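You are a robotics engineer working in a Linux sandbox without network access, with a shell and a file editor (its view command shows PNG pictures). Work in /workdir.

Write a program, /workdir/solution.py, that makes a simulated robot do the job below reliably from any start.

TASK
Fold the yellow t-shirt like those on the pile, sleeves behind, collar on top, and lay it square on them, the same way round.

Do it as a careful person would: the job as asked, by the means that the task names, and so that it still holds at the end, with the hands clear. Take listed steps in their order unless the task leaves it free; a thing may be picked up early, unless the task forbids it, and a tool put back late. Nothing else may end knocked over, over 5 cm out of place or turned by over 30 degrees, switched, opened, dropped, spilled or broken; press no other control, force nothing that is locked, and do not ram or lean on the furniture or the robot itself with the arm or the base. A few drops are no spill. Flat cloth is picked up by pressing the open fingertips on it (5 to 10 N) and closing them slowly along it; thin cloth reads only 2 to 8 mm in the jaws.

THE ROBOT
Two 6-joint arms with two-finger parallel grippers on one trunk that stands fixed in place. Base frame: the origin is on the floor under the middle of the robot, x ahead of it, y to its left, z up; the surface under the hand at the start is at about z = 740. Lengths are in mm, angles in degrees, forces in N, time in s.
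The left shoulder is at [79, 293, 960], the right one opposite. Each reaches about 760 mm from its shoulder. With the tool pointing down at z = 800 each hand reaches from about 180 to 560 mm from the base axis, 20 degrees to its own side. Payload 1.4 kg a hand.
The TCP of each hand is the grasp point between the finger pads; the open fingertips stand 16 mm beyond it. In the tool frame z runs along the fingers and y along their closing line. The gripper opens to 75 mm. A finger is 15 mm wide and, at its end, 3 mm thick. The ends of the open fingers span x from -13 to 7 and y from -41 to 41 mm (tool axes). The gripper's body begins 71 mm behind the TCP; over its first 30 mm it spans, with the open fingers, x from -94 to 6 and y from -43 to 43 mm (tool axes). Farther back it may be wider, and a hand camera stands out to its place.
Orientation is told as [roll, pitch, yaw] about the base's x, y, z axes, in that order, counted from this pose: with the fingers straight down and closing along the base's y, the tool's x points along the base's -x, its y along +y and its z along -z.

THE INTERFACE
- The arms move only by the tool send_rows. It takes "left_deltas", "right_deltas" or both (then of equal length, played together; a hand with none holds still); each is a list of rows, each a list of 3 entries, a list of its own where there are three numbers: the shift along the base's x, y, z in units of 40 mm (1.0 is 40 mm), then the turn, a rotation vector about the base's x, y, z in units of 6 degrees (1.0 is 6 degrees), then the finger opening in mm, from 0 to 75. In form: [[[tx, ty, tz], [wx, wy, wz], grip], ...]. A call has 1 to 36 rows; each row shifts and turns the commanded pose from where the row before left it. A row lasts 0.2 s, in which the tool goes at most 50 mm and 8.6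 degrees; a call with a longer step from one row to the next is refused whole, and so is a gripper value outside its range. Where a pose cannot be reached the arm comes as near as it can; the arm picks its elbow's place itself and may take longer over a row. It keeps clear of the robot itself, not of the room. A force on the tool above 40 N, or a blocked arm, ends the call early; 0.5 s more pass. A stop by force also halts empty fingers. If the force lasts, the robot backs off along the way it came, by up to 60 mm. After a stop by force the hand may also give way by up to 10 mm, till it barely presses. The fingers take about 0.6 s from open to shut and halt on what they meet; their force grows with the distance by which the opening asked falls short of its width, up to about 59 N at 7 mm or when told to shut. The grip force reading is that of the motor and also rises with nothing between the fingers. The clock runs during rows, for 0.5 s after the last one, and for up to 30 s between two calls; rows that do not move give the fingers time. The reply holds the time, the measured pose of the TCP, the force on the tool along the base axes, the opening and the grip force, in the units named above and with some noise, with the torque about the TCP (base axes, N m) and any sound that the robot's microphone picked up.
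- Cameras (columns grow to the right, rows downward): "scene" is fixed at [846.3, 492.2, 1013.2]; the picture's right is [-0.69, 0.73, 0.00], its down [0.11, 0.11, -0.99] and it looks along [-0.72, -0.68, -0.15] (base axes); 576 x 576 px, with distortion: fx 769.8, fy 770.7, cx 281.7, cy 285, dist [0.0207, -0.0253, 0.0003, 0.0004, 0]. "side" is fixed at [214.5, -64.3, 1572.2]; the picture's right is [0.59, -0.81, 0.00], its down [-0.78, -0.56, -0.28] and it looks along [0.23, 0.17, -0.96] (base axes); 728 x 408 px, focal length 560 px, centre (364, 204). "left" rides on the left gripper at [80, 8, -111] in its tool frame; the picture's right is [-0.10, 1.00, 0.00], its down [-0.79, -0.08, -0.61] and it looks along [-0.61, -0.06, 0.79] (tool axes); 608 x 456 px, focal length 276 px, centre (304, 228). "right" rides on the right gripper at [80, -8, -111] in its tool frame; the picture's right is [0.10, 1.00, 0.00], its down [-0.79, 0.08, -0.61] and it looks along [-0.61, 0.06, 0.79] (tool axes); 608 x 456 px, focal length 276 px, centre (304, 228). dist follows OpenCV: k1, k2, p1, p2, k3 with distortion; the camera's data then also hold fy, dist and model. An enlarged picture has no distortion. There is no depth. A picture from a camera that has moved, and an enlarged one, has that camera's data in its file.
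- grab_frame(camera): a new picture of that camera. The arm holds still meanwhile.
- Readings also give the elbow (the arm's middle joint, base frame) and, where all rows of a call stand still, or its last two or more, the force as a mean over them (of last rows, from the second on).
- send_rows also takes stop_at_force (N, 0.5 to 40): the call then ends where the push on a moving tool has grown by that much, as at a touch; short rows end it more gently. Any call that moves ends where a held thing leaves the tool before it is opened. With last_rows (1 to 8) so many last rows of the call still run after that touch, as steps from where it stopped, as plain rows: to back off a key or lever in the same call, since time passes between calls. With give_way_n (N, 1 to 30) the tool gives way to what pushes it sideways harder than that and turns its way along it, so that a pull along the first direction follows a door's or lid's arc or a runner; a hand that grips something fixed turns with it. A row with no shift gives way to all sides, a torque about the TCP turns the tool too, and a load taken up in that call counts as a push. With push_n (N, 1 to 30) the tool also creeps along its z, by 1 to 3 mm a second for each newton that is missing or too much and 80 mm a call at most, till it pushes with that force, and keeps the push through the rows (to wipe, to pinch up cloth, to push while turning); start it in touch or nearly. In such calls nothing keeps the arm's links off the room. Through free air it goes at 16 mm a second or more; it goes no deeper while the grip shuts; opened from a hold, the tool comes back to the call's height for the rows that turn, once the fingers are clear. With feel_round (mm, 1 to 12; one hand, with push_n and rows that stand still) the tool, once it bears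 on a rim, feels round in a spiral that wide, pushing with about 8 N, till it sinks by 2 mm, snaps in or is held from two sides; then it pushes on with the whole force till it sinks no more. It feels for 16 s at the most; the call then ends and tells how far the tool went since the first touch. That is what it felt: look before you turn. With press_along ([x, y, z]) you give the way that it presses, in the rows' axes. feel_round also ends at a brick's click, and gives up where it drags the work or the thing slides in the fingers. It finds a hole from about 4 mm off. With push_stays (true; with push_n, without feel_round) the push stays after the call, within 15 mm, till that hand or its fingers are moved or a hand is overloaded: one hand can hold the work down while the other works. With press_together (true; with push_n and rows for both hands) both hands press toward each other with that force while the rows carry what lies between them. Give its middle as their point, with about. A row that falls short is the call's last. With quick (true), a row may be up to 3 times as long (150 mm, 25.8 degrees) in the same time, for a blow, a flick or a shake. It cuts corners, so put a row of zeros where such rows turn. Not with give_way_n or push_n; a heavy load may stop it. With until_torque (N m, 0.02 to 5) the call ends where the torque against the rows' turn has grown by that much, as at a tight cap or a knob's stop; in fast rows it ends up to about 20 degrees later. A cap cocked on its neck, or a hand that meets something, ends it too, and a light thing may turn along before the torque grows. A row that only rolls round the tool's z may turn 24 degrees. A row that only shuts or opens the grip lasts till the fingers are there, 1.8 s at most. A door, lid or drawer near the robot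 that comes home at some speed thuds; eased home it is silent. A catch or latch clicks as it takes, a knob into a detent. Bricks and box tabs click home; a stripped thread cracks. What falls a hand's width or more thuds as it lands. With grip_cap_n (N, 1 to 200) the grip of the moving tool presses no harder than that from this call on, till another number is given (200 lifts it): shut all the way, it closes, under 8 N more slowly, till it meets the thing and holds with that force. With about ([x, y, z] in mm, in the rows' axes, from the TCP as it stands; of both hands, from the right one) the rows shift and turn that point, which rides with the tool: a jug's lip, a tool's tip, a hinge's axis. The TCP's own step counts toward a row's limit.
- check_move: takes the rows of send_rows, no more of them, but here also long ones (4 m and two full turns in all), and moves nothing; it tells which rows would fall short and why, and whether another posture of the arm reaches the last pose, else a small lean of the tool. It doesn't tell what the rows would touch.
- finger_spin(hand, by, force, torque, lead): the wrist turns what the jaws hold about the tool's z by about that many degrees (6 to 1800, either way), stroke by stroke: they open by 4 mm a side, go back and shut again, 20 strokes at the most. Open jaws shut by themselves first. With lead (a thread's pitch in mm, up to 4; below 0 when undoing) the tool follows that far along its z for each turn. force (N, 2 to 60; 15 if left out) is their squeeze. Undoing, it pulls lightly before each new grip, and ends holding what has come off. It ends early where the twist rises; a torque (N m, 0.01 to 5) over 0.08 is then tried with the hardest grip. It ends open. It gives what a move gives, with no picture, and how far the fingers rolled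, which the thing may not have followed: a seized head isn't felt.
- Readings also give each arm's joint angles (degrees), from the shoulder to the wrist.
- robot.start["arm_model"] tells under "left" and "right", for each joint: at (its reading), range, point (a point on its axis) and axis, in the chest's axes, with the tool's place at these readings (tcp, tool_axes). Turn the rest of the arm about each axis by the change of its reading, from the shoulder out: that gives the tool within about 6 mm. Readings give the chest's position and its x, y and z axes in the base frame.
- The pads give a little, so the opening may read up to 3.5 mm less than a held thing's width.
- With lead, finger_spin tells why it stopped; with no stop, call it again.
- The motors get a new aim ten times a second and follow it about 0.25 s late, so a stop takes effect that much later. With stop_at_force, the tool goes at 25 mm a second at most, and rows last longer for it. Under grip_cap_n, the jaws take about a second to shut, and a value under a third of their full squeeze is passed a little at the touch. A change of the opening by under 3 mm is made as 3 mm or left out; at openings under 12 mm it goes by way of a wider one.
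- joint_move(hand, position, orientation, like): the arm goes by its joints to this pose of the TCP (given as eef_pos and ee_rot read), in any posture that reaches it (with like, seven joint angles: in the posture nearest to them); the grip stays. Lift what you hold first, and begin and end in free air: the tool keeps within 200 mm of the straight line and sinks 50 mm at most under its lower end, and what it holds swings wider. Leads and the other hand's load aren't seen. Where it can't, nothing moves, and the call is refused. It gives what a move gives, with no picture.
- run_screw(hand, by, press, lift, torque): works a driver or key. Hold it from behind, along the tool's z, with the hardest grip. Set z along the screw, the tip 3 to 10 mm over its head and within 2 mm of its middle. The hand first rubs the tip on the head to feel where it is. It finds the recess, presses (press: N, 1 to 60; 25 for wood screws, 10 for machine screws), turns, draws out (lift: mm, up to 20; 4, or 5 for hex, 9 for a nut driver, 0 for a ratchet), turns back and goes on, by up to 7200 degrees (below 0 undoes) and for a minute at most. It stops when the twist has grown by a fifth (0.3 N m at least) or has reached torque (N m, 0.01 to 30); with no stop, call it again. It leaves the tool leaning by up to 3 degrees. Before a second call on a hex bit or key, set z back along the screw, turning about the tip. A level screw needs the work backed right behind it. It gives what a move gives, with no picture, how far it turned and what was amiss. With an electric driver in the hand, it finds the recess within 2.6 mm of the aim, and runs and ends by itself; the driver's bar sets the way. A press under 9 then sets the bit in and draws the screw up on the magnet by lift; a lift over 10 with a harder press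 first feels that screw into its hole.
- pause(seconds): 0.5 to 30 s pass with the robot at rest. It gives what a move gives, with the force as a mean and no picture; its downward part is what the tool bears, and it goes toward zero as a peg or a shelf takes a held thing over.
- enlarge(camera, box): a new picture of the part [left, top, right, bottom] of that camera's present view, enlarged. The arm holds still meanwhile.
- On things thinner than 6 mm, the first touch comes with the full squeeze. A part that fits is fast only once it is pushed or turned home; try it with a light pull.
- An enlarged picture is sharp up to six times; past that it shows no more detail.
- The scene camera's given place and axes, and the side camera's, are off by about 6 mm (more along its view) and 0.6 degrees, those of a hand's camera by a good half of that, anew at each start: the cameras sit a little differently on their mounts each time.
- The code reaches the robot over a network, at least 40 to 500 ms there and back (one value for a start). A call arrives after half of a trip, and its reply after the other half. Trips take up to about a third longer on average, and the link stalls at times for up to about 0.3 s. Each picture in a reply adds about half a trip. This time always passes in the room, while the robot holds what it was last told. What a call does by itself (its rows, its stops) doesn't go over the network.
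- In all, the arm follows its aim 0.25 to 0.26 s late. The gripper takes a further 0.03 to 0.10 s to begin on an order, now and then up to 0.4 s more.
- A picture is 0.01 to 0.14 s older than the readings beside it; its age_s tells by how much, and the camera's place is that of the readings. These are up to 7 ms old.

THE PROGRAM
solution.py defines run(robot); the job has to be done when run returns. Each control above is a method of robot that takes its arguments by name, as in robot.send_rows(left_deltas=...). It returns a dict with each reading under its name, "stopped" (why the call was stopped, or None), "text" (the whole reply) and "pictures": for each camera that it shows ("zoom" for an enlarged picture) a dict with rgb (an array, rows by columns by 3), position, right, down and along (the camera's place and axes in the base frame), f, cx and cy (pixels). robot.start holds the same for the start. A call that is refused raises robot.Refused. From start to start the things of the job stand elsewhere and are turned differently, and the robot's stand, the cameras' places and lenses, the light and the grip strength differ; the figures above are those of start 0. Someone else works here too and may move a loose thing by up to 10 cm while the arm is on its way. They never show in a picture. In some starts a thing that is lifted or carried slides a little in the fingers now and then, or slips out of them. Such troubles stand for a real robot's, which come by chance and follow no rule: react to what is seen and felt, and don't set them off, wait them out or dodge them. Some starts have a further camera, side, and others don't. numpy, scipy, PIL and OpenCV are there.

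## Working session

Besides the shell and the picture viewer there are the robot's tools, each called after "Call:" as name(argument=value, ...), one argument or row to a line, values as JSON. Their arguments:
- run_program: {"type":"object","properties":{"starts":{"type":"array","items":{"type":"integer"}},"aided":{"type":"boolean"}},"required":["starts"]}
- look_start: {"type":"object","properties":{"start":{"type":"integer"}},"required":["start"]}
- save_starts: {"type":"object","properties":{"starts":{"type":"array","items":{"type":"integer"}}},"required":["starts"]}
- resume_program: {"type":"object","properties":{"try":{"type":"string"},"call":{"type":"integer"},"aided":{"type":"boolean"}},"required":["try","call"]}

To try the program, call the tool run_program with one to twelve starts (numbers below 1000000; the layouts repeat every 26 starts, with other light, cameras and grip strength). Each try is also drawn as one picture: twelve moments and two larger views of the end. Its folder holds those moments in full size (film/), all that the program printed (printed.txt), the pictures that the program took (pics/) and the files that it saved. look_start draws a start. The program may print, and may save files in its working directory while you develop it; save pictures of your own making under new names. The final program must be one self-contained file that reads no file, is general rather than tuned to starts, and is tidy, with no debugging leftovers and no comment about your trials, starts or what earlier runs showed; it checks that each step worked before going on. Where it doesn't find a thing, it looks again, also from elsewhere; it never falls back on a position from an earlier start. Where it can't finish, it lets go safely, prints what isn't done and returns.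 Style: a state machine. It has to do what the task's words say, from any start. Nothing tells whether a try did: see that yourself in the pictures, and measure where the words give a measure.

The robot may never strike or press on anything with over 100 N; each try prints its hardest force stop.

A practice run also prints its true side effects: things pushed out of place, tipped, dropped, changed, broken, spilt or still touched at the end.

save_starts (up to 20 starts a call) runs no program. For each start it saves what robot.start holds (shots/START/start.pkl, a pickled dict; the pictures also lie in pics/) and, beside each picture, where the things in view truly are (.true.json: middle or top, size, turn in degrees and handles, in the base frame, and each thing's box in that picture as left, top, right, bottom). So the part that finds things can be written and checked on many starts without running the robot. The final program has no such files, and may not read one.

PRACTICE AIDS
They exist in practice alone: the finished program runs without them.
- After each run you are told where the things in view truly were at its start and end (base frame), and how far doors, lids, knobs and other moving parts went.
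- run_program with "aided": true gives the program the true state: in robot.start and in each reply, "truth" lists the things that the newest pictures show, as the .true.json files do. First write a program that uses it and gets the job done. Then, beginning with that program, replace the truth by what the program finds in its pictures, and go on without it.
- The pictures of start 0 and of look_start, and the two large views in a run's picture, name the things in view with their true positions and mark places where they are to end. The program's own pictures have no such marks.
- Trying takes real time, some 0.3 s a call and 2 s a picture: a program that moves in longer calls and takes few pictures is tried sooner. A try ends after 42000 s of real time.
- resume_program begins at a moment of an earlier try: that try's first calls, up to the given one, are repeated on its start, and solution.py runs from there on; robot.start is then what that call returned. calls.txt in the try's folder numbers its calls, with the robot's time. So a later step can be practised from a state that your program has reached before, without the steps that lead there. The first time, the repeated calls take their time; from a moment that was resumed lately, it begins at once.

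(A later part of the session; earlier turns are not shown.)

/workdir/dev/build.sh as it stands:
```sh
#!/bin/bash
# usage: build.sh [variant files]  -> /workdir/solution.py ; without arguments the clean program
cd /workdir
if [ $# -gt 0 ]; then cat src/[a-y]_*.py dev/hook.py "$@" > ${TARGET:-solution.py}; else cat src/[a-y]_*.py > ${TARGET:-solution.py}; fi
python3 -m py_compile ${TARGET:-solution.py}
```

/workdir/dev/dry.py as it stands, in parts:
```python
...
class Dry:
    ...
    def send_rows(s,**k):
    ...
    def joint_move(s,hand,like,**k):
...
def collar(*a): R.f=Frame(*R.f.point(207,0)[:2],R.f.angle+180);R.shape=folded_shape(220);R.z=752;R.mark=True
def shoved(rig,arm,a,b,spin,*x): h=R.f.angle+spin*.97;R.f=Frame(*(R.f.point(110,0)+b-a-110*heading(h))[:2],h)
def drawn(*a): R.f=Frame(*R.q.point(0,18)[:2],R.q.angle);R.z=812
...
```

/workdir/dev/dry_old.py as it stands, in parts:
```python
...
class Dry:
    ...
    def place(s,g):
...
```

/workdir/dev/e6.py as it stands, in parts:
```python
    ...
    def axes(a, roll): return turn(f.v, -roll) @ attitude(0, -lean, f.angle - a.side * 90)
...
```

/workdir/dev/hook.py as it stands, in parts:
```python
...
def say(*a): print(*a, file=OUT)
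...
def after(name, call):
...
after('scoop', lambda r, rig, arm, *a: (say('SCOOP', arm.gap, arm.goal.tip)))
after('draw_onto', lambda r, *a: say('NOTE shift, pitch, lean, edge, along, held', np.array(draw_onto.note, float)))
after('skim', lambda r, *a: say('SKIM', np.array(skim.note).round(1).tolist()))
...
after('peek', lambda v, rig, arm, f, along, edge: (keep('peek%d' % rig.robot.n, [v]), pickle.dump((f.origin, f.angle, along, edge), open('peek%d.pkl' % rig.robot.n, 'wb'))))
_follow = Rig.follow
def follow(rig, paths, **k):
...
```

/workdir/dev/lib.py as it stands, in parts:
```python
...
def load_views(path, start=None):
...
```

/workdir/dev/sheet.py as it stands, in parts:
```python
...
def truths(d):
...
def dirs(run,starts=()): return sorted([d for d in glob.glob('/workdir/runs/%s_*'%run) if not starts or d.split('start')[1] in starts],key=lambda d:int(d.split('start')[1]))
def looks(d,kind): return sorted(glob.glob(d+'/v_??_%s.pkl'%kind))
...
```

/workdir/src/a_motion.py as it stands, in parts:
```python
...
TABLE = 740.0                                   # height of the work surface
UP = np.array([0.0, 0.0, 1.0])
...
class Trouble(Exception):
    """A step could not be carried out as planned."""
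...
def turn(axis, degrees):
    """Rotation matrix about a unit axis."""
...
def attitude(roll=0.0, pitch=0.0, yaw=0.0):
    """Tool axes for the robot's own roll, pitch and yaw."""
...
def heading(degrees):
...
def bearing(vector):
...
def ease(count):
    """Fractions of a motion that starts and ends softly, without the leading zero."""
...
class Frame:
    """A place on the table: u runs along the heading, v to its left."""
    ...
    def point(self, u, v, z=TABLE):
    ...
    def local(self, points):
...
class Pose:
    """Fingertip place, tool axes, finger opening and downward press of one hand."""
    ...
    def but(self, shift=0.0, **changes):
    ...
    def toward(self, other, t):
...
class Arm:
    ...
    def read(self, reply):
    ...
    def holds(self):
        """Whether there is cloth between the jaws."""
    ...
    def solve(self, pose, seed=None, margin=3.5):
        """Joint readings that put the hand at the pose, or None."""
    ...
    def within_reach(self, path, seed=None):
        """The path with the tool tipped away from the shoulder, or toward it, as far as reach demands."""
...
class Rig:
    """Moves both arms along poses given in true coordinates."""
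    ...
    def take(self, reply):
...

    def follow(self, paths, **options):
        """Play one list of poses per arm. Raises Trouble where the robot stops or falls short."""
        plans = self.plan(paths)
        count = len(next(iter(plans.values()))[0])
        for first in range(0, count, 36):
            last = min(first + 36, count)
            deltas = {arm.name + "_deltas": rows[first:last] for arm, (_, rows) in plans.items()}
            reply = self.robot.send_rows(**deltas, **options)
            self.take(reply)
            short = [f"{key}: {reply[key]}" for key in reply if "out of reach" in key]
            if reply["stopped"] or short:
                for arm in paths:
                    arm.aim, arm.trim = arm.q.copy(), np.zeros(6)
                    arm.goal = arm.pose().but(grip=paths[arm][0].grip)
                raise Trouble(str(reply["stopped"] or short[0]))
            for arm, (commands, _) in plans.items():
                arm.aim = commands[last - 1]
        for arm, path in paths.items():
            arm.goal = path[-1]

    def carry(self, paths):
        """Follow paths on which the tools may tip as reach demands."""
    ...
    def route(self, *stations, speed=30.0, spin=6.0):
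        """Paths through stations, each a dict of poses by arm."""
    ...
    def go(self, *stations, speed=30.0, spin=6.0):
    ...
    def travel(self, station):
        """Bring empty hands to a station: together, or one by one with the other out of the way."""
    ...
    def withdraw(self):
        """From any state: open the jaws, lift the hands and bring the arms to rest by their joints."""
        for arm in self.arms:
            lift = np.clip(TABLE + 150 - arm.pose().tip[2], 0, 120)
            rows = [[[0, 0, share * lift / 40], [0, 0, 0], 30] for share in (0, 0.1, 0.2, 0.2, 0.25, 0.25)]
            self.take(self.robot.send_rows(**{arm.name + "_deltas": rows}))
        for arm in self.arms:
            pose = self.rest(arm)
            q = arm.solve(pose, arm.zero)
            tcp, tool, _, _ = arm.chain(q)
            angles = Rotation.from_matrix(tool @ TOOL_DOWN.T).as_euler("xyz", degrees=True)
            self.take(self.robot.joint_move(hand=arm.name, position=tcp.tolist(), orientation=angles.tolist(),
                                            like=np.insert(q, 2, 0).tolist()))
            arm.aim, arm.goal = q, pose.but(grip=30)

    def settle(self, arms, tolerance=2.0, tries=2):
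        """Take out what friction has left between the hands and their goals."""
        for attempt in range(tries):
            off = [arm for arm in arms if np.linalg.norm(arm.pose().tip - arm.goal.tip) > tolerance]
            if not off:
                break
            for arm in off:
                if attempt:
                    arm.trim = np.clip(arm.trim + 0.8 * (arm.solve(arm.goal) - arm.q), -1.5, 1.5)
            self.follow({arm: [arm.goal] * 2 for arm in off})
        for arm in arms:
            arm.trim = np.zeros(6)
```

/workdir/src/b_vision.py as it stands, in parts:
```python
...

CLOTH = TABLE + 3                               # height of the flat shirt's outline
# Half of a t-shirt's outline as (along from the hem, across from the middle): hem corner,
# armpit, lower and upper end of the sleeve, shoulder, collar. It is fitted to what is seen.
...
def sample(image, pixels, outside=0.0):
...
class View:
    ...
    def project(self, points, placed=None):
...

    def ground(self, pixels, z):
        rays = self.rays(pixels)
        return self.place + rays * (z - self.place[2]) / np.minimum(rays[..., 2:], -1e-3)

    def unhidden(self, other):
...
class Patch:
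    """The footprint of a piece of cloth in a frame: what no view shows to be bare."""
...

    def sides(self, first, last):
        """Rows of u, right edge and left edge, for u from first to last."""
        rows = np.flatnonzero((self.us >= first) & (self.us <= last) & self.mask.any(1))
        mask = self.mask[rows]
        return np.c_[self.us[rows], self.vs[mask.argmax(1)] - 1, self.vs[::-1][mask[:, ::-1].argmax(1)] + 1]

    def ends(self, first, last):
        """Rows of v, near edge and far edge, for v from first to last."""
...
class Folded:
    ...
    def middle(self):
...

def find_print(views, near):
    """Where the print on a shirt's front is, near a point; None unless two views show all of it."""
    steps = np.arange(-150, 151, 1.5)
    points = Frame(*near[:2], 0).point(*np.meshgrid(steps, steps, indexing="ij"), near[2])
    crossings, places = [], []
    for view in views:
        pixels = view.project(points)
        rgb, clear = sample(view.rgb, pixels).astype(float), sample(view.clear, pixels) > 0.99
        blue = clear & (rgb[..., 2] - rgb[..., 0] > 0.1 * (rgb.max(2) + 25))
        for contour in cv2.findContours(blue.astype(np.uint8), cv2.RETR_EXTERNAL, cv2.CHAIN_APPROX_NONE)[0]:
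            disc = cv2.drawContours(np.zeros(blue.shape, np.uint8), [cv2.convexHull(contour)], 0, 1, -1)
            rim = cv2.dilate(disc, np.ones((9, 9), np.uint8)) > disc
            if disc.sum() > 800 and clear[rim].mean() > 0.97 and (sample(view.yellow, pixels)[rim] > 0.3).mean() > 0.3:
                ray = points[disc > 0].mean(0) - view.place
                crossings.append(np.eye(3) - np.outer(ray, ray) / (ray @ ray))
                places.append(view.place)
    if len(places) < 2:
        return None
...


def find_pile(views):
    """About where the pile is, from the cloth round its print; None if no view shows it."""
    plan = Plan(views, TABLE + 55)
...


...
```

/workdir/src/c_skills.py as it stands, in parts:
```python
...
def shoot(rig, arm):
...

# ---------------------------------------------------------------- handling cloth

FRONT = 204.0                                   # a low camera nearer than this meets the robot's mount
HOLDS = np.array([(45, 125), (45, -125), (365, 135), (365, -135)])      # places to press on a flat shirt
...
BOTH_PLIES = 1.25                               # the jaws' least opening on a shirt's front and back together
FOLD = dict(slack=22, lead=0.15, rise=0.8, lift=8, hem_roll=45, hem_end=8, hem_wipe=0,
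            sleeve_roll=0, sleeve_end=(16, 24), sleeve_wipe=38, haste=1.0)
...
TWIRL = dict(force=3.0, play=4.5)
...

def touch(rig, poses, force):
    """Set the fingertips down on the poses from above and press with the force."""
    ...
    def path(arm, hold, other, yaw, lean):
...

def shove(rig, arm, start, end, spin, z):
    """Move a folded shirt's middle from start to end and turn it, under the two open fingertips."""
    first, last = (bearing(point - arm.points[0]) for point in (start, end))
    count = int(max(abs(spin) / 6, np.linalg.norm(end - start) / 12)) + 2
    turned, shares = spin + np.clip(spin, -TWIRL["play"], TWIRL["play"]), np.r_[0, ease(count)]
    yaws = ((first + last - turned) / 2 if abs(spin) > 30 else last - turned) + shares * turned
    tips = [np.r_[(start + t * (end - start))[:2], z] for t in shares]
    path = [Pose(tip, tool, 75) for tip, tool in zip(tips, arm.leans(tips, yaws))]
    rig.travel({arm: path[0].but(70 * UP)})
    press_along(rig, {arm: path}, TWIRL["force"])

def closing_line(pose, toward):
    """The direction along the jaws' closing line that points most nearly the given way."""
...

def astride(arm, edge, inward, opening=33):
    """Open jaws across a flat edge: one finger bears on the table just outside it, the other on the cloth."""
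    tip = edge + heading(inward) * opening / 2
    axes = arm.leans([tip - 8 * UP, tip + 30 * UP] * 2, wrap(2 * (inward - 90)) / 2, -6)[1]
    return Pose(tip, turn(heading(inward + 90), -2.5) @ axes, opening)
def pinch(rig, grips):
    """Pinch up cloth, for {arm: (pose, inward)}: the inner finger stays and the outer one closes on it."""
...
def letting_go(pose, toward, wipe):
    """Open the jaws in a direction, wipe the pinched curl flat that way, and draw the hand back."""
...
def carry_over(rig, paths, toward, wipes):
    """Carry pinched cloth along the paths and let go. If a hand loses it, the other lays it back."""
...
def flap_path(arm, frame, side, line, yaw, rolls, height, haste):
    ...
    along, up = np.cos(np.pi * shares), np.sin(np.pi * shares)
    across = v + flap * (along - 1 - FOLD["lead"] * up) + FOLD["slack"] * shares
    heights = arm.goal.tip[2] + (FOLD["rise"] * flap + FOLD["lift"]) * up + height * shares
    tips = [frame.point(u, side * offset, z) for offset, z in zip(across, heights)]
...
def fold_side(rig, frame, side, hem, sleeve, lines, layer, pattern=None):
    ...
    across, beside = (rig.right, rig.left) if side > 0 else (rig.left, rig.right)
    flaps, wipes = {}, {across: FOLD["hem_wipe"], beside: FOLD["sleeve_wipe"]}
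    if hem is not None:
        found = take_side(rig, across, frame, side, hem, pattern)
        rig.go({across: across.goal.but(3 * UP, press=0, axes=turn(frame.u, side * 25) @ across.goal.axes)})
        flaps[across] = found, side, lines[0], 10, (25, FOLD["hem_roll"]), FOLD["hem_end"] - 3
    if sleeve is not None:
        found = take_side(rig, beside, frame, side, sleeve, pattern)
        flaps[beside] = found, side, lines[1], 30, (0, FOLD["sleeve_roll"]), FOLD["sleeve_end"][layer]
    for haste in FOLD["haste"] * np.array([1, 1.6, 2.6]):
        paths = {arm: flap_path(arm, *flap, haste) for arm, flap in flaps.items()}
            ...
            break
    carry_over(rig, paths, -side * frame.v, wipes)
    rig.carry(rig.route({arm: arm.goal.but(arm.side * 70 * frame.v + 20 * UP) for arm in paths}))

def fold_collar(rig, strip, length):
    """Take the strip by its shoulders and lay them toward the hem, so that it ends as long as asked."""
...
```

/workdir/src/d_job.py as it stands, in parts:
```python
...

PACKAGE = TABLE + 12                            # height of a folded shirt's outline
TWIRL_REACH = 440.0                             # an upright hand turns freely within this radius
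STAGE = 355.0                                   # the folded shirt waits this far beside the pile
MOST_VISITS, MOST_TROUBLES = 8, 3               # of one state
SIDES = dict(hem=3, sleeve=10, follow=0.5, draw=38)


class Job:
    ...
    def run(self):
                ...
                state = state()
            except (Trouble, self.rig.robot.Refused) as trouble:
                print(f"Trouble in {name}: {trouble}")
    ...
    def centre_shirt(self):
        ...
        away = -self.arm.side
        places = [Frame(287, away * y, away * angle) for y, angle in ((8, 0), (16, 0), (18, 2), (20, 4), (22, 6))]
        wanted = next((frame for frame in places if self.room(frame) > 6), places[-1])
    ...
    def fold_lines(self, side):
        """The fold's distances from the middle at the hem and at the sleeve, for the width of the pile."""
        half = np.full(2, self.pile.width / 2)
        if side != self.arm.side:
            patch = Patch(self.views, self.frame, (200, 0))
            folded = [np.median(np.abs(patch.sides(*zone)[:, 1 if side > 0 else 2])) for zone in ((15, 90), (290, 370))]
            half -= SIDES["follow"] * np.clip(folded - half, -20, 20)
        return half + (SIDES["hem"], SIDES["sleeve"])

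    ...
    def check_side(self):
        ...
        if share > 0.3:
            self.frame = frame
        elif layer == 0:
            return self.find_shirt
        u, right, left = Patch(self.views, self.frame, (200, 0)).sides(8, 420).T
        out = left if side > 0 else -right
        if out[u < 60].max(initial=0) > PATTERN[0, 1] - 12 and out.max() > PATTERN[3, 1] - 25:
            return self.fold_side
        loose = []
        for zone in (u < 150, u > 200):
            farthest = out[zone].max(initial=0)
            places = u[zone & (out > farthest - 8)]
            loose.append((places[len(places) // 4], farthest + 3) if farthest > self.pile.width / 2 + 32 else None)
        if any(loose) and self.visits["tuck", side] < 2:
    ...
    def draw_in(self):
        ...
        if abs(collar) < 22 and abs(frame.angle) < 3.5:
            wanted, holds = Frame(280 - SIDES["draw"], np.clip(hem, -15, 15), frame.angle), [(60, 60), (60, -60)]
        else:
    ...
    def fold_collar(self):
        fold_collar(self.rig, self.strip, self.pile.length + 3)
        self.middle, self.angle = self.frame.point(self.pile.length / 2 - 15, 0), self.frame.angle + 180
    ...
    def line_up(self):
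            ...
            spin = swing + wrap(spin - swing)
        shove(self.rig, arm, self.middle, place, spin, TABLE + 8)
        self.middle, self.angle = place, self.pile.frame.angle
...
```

View /workdir/dev/v.jpg

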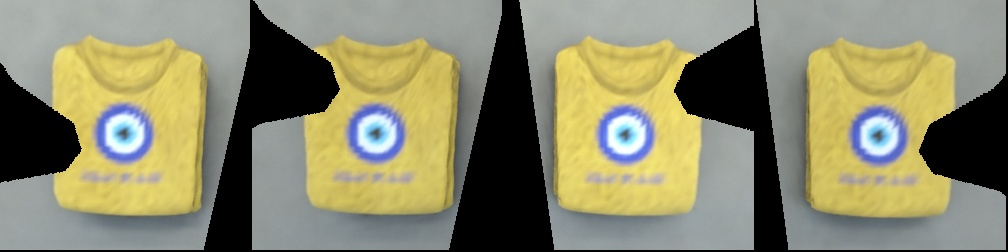

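```bash
cd /workdir; cp -r src dev/src_old6; python3 - <<'E'
def rep(a,b):
    global s
    assert s.count(a)==1,a
    s=s.replace(a,b)
p='src/b_vision.py'; s=open(p).read()
a=s.index('def find_print('); b=s.index('def find_pile(')
s=s[:a]+'''def sight_print(view, near):
    """The direction in which a view shows the round blue print of a shirt's front near a point, or None."""
    def grown(cells):
        return cv2.dilate(disc, np.ones((2 * cells + 1,) * 2, np.uint8))
    steps = np.arange(-150, 151, 1.5)
    points = Frame(*near[:2], 0).point(*np.meshgrid(steps, steps, indexing="ij"), near[2])
    rgb, clear, yellow = (sample(image, view.project(points)) for image in (np.float32(view.rgb), view.clear, view.yellow))
    blue = (clear > 0.99) & (rgb[..., 2] - rgb[..., 0] > 0.1 * (rgb.max(2) + 25))
    for contour in cv2.findContours(blue.astype(np.uint8), cv2.RETR_EXTERNAL, cv2.CHAIN_APPROX_NONE)[0]:
        disc = cv2.drawContours(np.zeros(blue.shape, np.uint8), [cv2.convexHull(contour)], 0, 1, -1)
        if 800 < disc.sum() < 4000 and (clear[grown(4) > disc] > 0.99).mean() > 0.97 \\
                and (yellow[grown(9) > grown(5)] > 0.3).mean() > 0.7:
            ray = points[disc > 0].mean(0) - view.place
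            return ray / np.linalg.norm(ray)
    return None


def find_print(views, near):
    """Where the print near a point is; None unless two views show all of it."""
    sights = [(view.place, sight_print(view, near)) for view in views]
    sights = [(place, np.eye(3) - np.outer(ray, ray)) for place, ray in sights if ray is not None]
    if len(sights) < 2:
        return None
    return np.linalg.solve(sum(across for _, across in sights), sum(across @ place for place, across in sights))


'''+s[b:]
open(p,'w').write(s)
E
cat > dev/t11.py <<'E'
import sys; sys.path.insert(0,'/workdir/dev')
from sheet import *
for d in dirs('033')+dirs('034'):
    out=[]
    for kind,z in (('find_pile',802),('check_pile',802),('inspect',828)):
        for p in looks(d,kind)[-1 if kind=='find_pile' else 0:]:
            rig,V=load_views(p); t=truths(d)[os.path.basename(p)[2:-4]]; c=np.r_[t['pile'][0][:2],z]
            m=find_print(V,c); rays=[(v,sight_print(v,c)) for v in V]
            miss=[np.linalg.norm(np.cross(m-v.place,r)) for v,r in rays if r is not None] if m is not None else [0]
            if kind=='find_pile': m0=m; f=Frame(*m[:2],t['pile'][1]+90)
            out.append('%d %.1f %s'%(len(miss),max(miss),None if m is None else np.r_[f.local(m),m[2]-m0[2]].round().astype(int).tolist()))
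    print(d[-4:],' | '.join(out))
E
python3 dev/t11.py
```

```text
2445 4 2.1 [0, 0, 0] | 4 2.0 [0, 0, 2] | 4 2.4 [6, -1, 31]
2451 4 1.4 [0, 0, 0] | 4 1.6 [0, 0, 0] | 4 1.5 [-8, 2, 30]
2456 3 2.1 [0, 0, 0] | 4 2.2 [-1, 0, -1] | 4 1.9 [-1, -7, 31]
2461 4 0.8 [0, 0, 0] | 4 0.6 [0, 0, 0] | 4 1.3 [-4, -2, 29]
2475 4 1.3 [0, 0, 0] | 4 1.1 [0, 0, 0] | 3 1.3 [3, -16, 27]
2480 4 1.2 [0, 0, 0] | 4 0.8 [0, 0, -2] | 3 1.3 [4, -22, 27]
2486 4 2.3 [0, 0, 0] | 4 1.8 [0, 0, 1] | 4 2.2 [-4, -1, 27]
2492 4 1.2 [0, 0, 0] | 4 1.3 [0, 0, 0] | 4 1.3 [-2, -6, 28]
2496 4 2.3 [0, 0, 0] | 4 2.2 [0, 0, 0] | 4 2.5 [1, 8, 29]
2499 3 1.3 [0, 0, 0] | 4 1.8 [0, 0, -1] | 3 1.1 [-3, 8, 31]
2505 4 0.6 [0, 0, 0] | 4 2.1 [0, 0, -1] | 4 1.6 [-6, -4, 27]
2515 4 2.1 [0, 0, 0] | 4 1.3 [-1, -1, -3] | 4 1.6 [9, 3, 31]
2526 4 1.2 [0, 0, 0] | 4 0.9 [0, 0, 1] | 4 1.8 [14, -3, 29]
2530 3 1.8 [0, 0, 0] | 4 1.3 [0, 0, -1] | 4 1.9 [7, -2, 25]
2536 4 1.6 [0, 0, 0]
2545 4 2.4 [0, 0, 0] | 4 1.9 [0, 0, 0] | 3 1.3 [0, -20, 29]
2561 3 0.6 [0, 0, 0] | 4 1.7 [0, 0, 0] | 4 1.8 [22, -2, 28]
2563 3 1.3 [0, 0, 0] | 3 1.4 [1, 0, 0] | 4 1.6 [17, -6, 31]
2566 4 2.3 [0, 0, 0] | 4 2.4 [0, -1, -3] | 4 2.5 [0, -10, 31]
2573 4 1.8 [0, 0, 0] | 4 1.6 [0, 0, 1] | 4 1.7 [0, 0, 0] | 3 1.4 [0, -20, 32]
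2576 4 1.6 [0, 0, 0] | 4 1.6 [0, 0, 2] | 4 1.7 [0, -7, 32]
2580 4 1.7 [0, 0, 0] | 4 1.6 [0, 0, 0] | 4 1.8 [1, -3, 31]
2585 3 1.0 [0, 0, 0] | 4 1.8 [-1, 0, 1] | 4 2.6 [-1, 5, 32]
2595 4 0.9 [0, 0, 0] | 4 1.0 [0, 0, 0] | 4 0.9 [3, 2, 31]
```

```bash
cd /workdir; python3 - <<'E'
def rep(a,b):
    global s
    assert s.count(a)==1,a
    s=s.replace(a,b)
p='src/a_motion.py'; s=open(p).read()
rep('''            for arm in off:
                if attempt:
                    arm.trim = np.clip(arm.trim + 0.8 * (arm.solve(arm.goal) - arm.q), -1.5, 1.5)
''','''            for arm in off:
                wanted = arm.solve(arm.goal, margin=0)
                if attempt and wanted is not None:
                    arm.trim = np.clip(0.8 * (wanted - arm.q), -1.5, 1.5)
''')
rep('''    def settle(self, arms, tolerance=2.0, tries=2):
        """Take out what friction has left between the hands and their goals."""
        for attempt in range(tries):
            off = [arm for arm in arms if np.linalg.norm(arm.pose().tip - arm.goal.tip) > tolerance]
''','''    def settle(self, arms):
        """Take out what friction has left between the hands and their goals."""
        for attempt in range(2):
            off = [arm for arm in arms if np.linalg.norm(arm.pose().tip - arm.goal.tip) > 2]
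''')
rep('def follow(self, paths, **options):','def follow(self, paths):')
rep('send_rows(**deltas, **options)','send_rows(**deltas)')
rep('''            self.take(self.robot.joint_move(hand=arm.name, position=tcp.tolist(), orientation=angles.tolist(),
                                            like=np.insert(q, 2, 0).tolist()))
            arm.aim, arm.goal = q, pose.but(grip=30)
''','''            try:
                self.take(self.robot.joint_move(hand=arm.name, position=tcp.tolist(), orientation=angles.tolist(),
                                                like=np.insert(q, 2, 0).tolist()))
            except self.robot.Refused:
                q, pose = arm.q.copy(), arm.pose()
            arm.aim, arm.goal = q, pose.but(grip=30)
''')
open(p,'w').write(s)

p='src/c_skills.py'; s=open(p).read()
a=s.index('FOLD = dict('); b=s.index('def touch(')
s=s[:a]+'''HEM_ROLLS = (25, 45)                            # the hand rolls the hem over, from the pinch to laying it down
JAWS, BEFORE, UNDER = 50, 22, 23                # scooping up an edge: the opening, and the finger's way outside and under it
# The hand's way over the pile, as (distance short of the place, height above the pile, lean of the tool).
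ONTO_PILE = ((207, 25, 35), (137, 55, 25), (100, 88, 18), (62, 120, 12), (34, 88, 12), (11, 53, 14), (-6, 22, 18))


'''+s[b:]
rep('spin + np.clip(spin, -TWIRL["play"], TWIRL["play"]), np.r_[0, ease(count)]','spin + np.clip(spin, -4.5, 4.5), np.r_[0, ease(count)]      # the cloth follows a little late')
rep('TWIRL["force"]','3')
rep('(along - 1 - FOLD["lead"] * up) + FOLD["slack"] * shares','(along - 1 - 0.15 * up) + 22 * shares        # with slack for the round of the fold')
rep('(FOLD["rise"] * flap + FOLD["lift"])','(0.8 * flap + 8)')
rep('''    flaps, wipes = {}, {across: FOLD["hem_wipe"], beside: FOLD["sleeve_wipe"]}
''','''    flaps = {}
''')
rep('''axes=turn(frame.u, side * 25) @ across.goal.axes)})
        flaps[across] = found, side, lines[0], 10, (25, FOLD["hem_roll"]), FOLD["hem_end"] - 3
''','''axes=turn(frame.u, side * HEM_ROLLS[0]) @ across.goal.axes)})
        if not across.holds():
            raise Trouble("the hem has slipped from the fingers")
        flaps[across] = found, side, lines[0], 10, HEM_ROLLS, 5
''')
rep('(0, FOLD["sleeve_roll"]), FOLD["sleeve_end"][layer]','(0, 0), 16 + 8 * layer')
rep('FOLD["haste"] * np.array([1, 1.6, 2.6])','(1, 1.6, 2.6)')
rep('carry_over(rig, paths, -side * frame.v, wipes)','carry_over(rig, paths, -side * frame.v, {across: 0, beside: 38})')
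a=s.index('def fold_collar(')
s=s[:a]+'''def collar_path(arm, strip, length, sideways, lean, roll):
    """The way of a hand that holds a shoulder: up, over and down at a slant, so that the strip rolls over itself."""
    frame, path = strip.frame, []
    first, v = frame.local(arm.goal.tip)
    last = Pose(0, turn(frame.v, -roll) @ attitude(0, -lean, frame.angle - arm.side * 80), 0)
    foot = strip.length - 2 * length + 22 - roll - lean        # where the falling leg would meet the table
    half = (first - foot) / 2
    for t in ease(22):
        u = first + t * (foot + 26 - first)
        height = np.hypot(half, 60) - np.hypot(u - foot - half, 60)
        tip = frame.point(u, v + arm.side * min(8 * t, 2) + t * sideways, arm.goal.tip[2] + height)
        path.append(Pose(tip, arm.goal.toward(last, t).axes, 0))
    return arm.within_reach(path)


def fold_collar(rig, strip, length, offset):
    """Take the strip by its shoulders and lay them on the hem, at an offset to the side, so that it ends as long as asked."""
    frame, grips, wipe = strip.frame, {}, 25
    _, right, left = np.median(strip.patch.sides(strip.length - 65, strip.length - 35), 0)
    for arm, v in ((rig.left, left - 12), (rig.right, right + 12)):
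        edge = frame.point(np.median(strip.patch.ends(v - 7, v + 7)[:, 2]), v, CLOTH)
        inward = frame.angle - arm.side * 135
        grips[arm] = astride(arm, edge - 5 * heading(inward), inward), inward
    rig.travel({arm: pose.but(45 * UP) for arm, (pose, _) in grips.items()})
    pinch(rig, grips)
    lean, roll = 27, 8
    for _ in range(6):
        paths = {arm: collar_path(arm, strip, length, offset - (left + right) / 2, lean, roll) for arm in rig.arms}
        wholes = {arm: path + letting_go(path[-1], -frame.u, wipe) for arm, path in paths.items()}
        hindrance = rig.hindrance({arm: [pose.but(-3 * arm.side * frame.v) for pose in path] for arm, path in wholes.items()})
        if not hindrance:
            break
        lean, roll = (lean + 4, roll) if "other arm" in hindrance else (lean, roll - 4)
    carry_over(rig, paths, -frame.u, dict.fromkeys(rig.arms, wipe))


def leaning(arm, frame, tip, pitch, lean):
    """A pose at the tip that leans across the frame toward the other arm, and how much of that lean is out of reach."""
    for lack in range(0, 61, 3):
        pose = Pose(tip, turn(frame.u, arm.side * (lack - lean)) @ attitude(0, -pitch, frame.angle), 0)
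        if arm.solve(pose, arm.zero, margin=6) is not None:
            break
    return pose, lack


def lower_finger(pose):
    return pose.tip - pose.grip / 2 * closing_line(pose, UP)


def skim(rig, arm, way, length):
    """From a touch of the table, move the lower fingertip along it, so lightly that it does not stick."""
    start = lower_finger(arm.pose())
    rig.follow({arm: [arm.goal.but((arm.pose().tip[2] + 1 - arm.goal.tip[2]) * UP, press=0)]})
    for done, aim in zip((0, 0.3, 0.55, 1, 1), (0.3, 0.55, 1, 1, 1)):
        moved = lower_finger(arm.pose()) - start
        stuck = moved @ way < done * length - 6
        if done == 1 and not stuck:
            break
        rise = 2.5 if stuck else np.clip(1 - moved[2], -4, 0)
        rig.go({arm: arm.goal.but((aim - done) * length * way + rise * UP)}, speed=5)


def scoop(rig, arm, pose, way):
    """Slip the lower finger under the edge of a folded shirt and shut the jaws on it."""
    touch(rig, {arm: pose}, 2)
    if arm.pose().tip[2] > pose.tip[2] + 12:
        raise Trouble("the finger does not get down beside the shirt")
    skim(rig, arm, way, BEFORE + UNDER)
    rig.follow({arm: [arm.goal.but(2 * t * UP, grip=(1 - t) * JAWS) for t in np.arange(1, 7) / 6]})


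def has_all_layers(rig, arm, frame, along, edge):
    """Whether a hand has lifted the whole edge of a folded shirt: it is thick in the jaws, or the table under it is bare."""
    if not 3 < arm.gap < 6.5:
        return arm.gap > 3
    view = shoot(rig, arm)
    under = frame.point(*np.meshgrid(along + np.arange(-10, 31, 5), edge - arm.side * np.arange(8, 21, 4)), CLOTH)
    return (sample(view.yellow, view.project(under)) > 0.3).mean() < 0.5


def put_back(rig, arm, pose, way):
    """Lay a scooped edge down again, open the jaws upward and draw the lower finger out."""
    rig.go({arm: pose.but(-10 * UP)}, speed=10)
    rig.follow({arm: [arm.goal.but(k / 2 * closing_line(pose, UP), grip=k) for k in (14, 22, 30)]})
    rig.carry(rig.route({arm: arm.goal.but(15 * UP - 45 * way)}, speed=10))


def smooth_out(rig, arm, outward):
    """Open the jaws outward and stroke the edge that they held flat."""
    line = closing_line(arm.goal, outward) * (1, 1, 0)
    path = [arm.goal.but(k / 2 * line, grip=k) for k in (14, 22, 30)]
    path += [path[-1].but(t * (45 * outward - 5 * UP)) for t in np.arange(1, 7) / 6]
    rig.carry({arm: path + [path[-1].but(k * (UP + 0.4 * outward)) for k in (8, 20, 38, 60)]})


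def draw_onto(rig, arm, package, pile, top):
    """Take the folded shirt by the side next to the pile, draw it up over the pile and lay it down.

    The shirt always trails at a slant: hanging, it would fall open, and flat, it would drag the pile along."""
    def stations(u, v, pitch):
        u += (pile.length - package.length) / 2
        return [leaning(arm, pile.frame, pile.frame.point(u, v - side * short, top + height), pitch, lean)
                for short, height, lean in ONTO_PILE]

    def near_edge(patch):
        return np.median(patch.sides(along - 15, along + 15)[:, 2 if side > 0 else 1])
    side, frame, along = arm.side, package.frame, 0.47 * package.length
    edge, way = near_edge(package.patch), -side * frame.v
    room = abs(pile.frame.local(frame.point(along, edge))[1]) - pile.width / 2 - BEFORE
    lean = min(58, np.degrees(np.arctan2(room, top - TABLE + 25)))
    for pitch in range(0, 41, 5):
        pose, lack = leaning(arm, frame, frame.point(along, edge, TABLE + 20), pitch, lean)
        if lack < 4 and max(lack for _, lack in stations(along + 8, side * 60, pitch)) < 10:
            break
    pose = Pose(frame.point(along, edge + side * BEFORE, TABLE + 2) + JAWS / 2 * closing_line(pose, UP), pose.axes, JAWS)
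    rig.travel({arm: pose.but(70 * UP, grip=0)})
    if not abs(near_edge(Patch([shoot(rig, arm)], frame, (along, 0), TABLE + 12, ((-80, 300), (-220, 220)))) - edge) < 20:
        raise Trouble("the folded shirt is no longer where it was")
    scoop(rig, arm, pose, way)
    shut, (u, v) = arm.goal, frame.local(arm.pose().tip)
    rig.carry(rig.route({arm: leaning(arm, frame, frame.point(u, v + side * 10, TABLE + 58), pitch, 48)[0]}, speed=10))
    if not has_all_layers(rig, arm, frame, along, edge):
        put_back(rig, arm, shut, way)
        raise Trouble("the jaws do not hold all layers of the shirt")
    rig.carry(rig.route(*[{arm: pose} for pose, _ in stations(u, v, pitch)], speed=16))
    smooth_out(rig, arm, side * pile.frame.v)
'''
rep('def astride(arm, edge, inward, opening=33):','def astride(arm, edge, inward):')
rep('''    tip = edge + heading(inward) * opening / 2
''','''    opening = 33
    tip = edge + heading(inward) * opening / 2
''')
open(p,'w').write(s)

p='src/d_job.py'; s=open(p).read()
rep('''MOST_VISITS, MOST_TROUBLES = 8, 3               # of one state
SIDES = dict(hem=3, sleeve=10, follow=0.5, draw=38)
''','''FLAT_HEM, STRIP_HEM = 287.0, 242.0              # how far ahead the hem lies for folding the sides and the collar
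MOST_VISITS, MOST_TROUBLES = 12, 3              # of one state
''')
rep('''            except (Trouble, self.rig.robot.Refused) as trouble:''','''            except Exception as trouble:       # also a refused call, or a measure with nothing to go on''')
rep('Frame(287, away','Frame(FLAT_HEM, away')
rep('''        """The fold's distances from the middle at the hem and at the sleeve, for the width of the pile."""''',
'''        """The fold's distances from the middle at the hem and at the sleeve, for the width of the pile.

        The hem is made a little narrower, so that the shoulders will cover it."""''')
rep('SIDES["follow"]','0.5')
rep('half + (SIDES["hem"], SIDES["sleeve"])','half + (0, 15 if side == self.arm.side else 17)')
s=s.replace('280 - SIDES["draw"]','STRIP_HEM')
rep('fold_collar(self.rig, self.strip, self.pile.length + 3)','fold_collar(self.rig, self.strip, self.pile.length + 3, 4 * self.arm.side)')
open(p,'w').write(s)

p='dev/hook.py'; s=open(p).read()
a=s.index("after('draw_onto'"); b=s.index('_follow = Rig.follow')
s=s[:a]+'''_smooth = smooth_out
def smooth_out(rig, arm, outward):
    say('NOTE lag', Frame(0, 0, bearing(outward) + 90).local(arm.pose().tip - arm.goal.tip), '%.1f' % (arm.pose().tip[2] - arm.goal.tip[2])); _smooth(rig, arm, outward)
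after('has_all_layers', lambda r, rig, arm, *a: say('LAYERS', r, arm.gap))
after('collar_path', lambda r, arm, strip, length, sideways, lean, roll: arm.side > 0 and say('COLLAR', lean, roll))
'''+s[b:]
open(p,'w').write(s)
E
grep -n 'follow\]\|folded - half' -A2 src/d_job.py
```

```text
125:            half -= 0.5 * np.clip(folded - half, -20, 20)
126-        return half + (0, 15 if side == self.arm.side else 17)
127-
```

```bash
cd /workdir; python3 - <<'E'
def rep(a,b):
    global s
    assert s.count(a)==1,a
    s=s.replace(a,b)
p='src/b_vision.py'; s=open(p).read()
rep('''    def ground(self, pixels, z):
        rays = self.rays(pixels)
        return self.place + rays * (z - self.place[2]) / np.minimum(rays[..., 2:], -1e-3)
''','''    def shows(self, points):
        """For a grid of points: where the picture shows cloth, and where it shows something else."""
        pixels = self.project(points)
        seen = (sample(self.clear, pixels) > 0.99) & ((points - self.place) @ self.axes[:, 2] > 30)
        yellow = sample(self.yellow, pixels) > 0.3
        return seen & yellow, seen & ~yellow
''')
rep('''        self.frame = frame
        self.us, self.vs = (np.arange(low, high + 1, self.CELL) for low, high in span)
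        points = frame.point(*np.meshgrid(self.us, self.vs, indexing="ij"), z)
        cloth, bare = np.zeros((2,) + points.shape[:2], bool)
        for view in views:
            pixels = view.project(points)
            seen = (sample(view.clear, pixels) > 0.99) & ((points - view.place) @ view.axes[:, 2] > 30)
            yellow = sample(view.yellow, pixels) > 0.3
            cloth |= seen & yellow
            bare |= seen & ~yellow
        self.bare = bare
''','''        self.frame = frame
        self.us, self.vs = (np.arange(low, high + 1, self.CELL) for low, high in span)
        self.points = frame.point(*np.meshgrid(self.us, self.vs, indexing="ij"), z)
        cloth, bare = np.any([view.shows(self.points) for view in views], 0)
''')
rep('''    def sides(self, first, last):''','''    def missing(self, view):
        """The share of the footprint's rim that a later view finds bare."""
        depth = self.CELL * cv2.distanceTransform(self.mask.astype(np.uint8), cv2.DIST_L2, 3)
        cloth, bare = (part[(depth > 12) & (depth < 26)].sum() for part in view.shows(self.points))
        return bare / max(cloth + bare, 1)

    def sides(self, first, last):''')
open(p,'w').write(s)
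p='src/c_skills.py'; s=open(p).read()
rep('''

# ---------------------------------------------------------------- handling cloth''','''

def confirm(rig, arm, folded):
    """From just above the shirt, make sure that it still lies where it was measured. Gives the view."""
    view = shoot(rig, arm)
    if folded.patch.missing(view) > 0.15:
        raise Trouble("the shirt is no longer where it was")
    return view


# ---------------------------------------------------------------- handling cloth''')
rep('''def shove(rig, arm, start, end, spin, z):
    """Move a folded shirt's middle from start to end and turn it, under the two open fingertips."""
''','''def shove(rig, arm, package, end, spin):
    """Move a folded shirt's middle to the end and turn it, under the two open fingertips."""
    start = package.middle()
''')
rep('[:2], z] for t in shares]','[:2], TABLE + 8] for t in shares]')
rep('''    rig.travel({arm: path[0].but(70 * UP)})
''','''    rig.travel({arm: path[0].but(85 * UP, grip=0)})
    confirm(rig, arm, package)
    rig.follow({arm: [arm.goal.but(grip=75)]})
''')
rep('''    rig.travel({arm: pose.but(45 * UP) for arm, (pose, _) in grips.items()})
''','''    rig.travel({arm: pose.but(45 * UP, grip=0) for arm, (pose, _) in grips.items()})
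    for arm in rig.arms:
        confirm(rig, arm, strip)
    rig.follow({arm: [arm.goal.but(grip=pose.grip)] for arm, (pose, _) in grips.items()})
''')
rep('''    if not abs(near_edge(Patch([shoot(rig, arm)], frame, (along, 0), TABLE + 12, ((-80, 300), (-220, 220)))) - edge) < 20:
        raise Trouble("the folded shirt is no longer where it was")
''','''    if not abs(near_edge(Patch([confirm(rig, arm, package)], frame, (along, 0), PACKAGE)) - edge) < 20:
        raise Trouble("the shirt is no longer where it was")
''')
open(p,'w').write(s)
p='src/d_job.py'; s=open(p).read()
rep('''PACKAGE = TABLE + 12                            # height of a folded shirt's outline
''','')
rep('shove(self.rig, arm, self.middle, place, spin, TABLE + 8)','shove(self.rig, arm, self.package, place, spin)')
open(p,'w').write(s)
p='src/b_vision.py'; s=open(p).read()
rep('''CLOTH = TABLE + 3                               # height of the flat shirt's outline
''','''CLOTH, PACKAGE = TABLE + 3, TABLE + 12          # heights of the flat shirt's outline and of the folded one's
''')
open(p,'w').write(s)
p='dev/hook.py'; s=open(p).read()
rep("_smooth = smooth_out","""_missing = Patch.missing
def missing(p, v): r = _missing(p, v); say('MISSING %.2f' % r); return r
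Patch.missing = missing
_smooth = smooth_out""")
open(p,'w').write(s)
p='dev/dry.py'; s=open(p).read()
rep("def shoved(rig,arm,a,b,spin,*x): ","def shoved(rig,arm,a,b,spin,*x): a=a.middle();")
open(p,'w').write(s)
E
grep -n 'ground(\|\.bare' src/*.py; cat > dev/v6.py <<'E'
def scoop2(rig, arm, pose, way):
    touch(rig, {arm: pose}, 2)
    if arm.pose().tip[2] > pose.tip[2] + 12:
        raise Trouble("the finger does not get down beside the shirt")
    skim(rig, arm, way, BEFORE + 15)
    line = closing_line(pose, UP) * (1, 1, -1)
    rig.follow({arm: [arm.goal.but(t * (JAWS / 2 * line + 8 * t * UP), grip=(1 - t) * JAWS) for t in np.arange(1, 9) / 8]})
    say('SCOOP', arm.gap, arm.goal.tip)
def variant(k):
    global scoop
    if k % 2: scoop = scoop2
E
dev/build.sh dev/v6.py; for n in 0 45; do python3 dev/dry.py $n; grep 'NOTE\|COLLAR\|TROUBLE\|Error\|MISS\|LAYERS\|SCOOP' /tmp/dry/000_start$n/out.txt | tr '\n' ' '; done; for d in runs/034_*; do rm -rf $d/pics $d/film; done; python3 -c "
for k,L in ((100,(0,3,7,14,17,20)),(101,(1,5,9,12,19,24))): print(k%2,[26*k+l for l in L])"
```

```text
The shirt lies folded on the pile.
dry 0 sim 249 s, real 14 s
MISSING 0.00 MISSING 0.00 COLLAR 27 8 MISSING 0.00 MISSING 0.00 MISSING 0.00 SCOOP 7 [454.8 -11.8 763.1] LAYERS True 7 NOTE lag [-3.9 -0.9] -10.9 The shirt lies folded on the pile.
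dry 45 sim 233 s, real 19 s
MISSING 0.00 MISSING 0.00 COLLAR 27 8 MISSING 0.00 MISSING 0.00 SCOOP 7 [403.9 -286.9 745.2] LAYERS True 7 NOTE lag [-1.0 -8.3] -5.4 0 [2600, 2603, 2607, 2614, 2617, 2620]
1 [2627, 2631, 2635, 2638, 2645, 2650]
```

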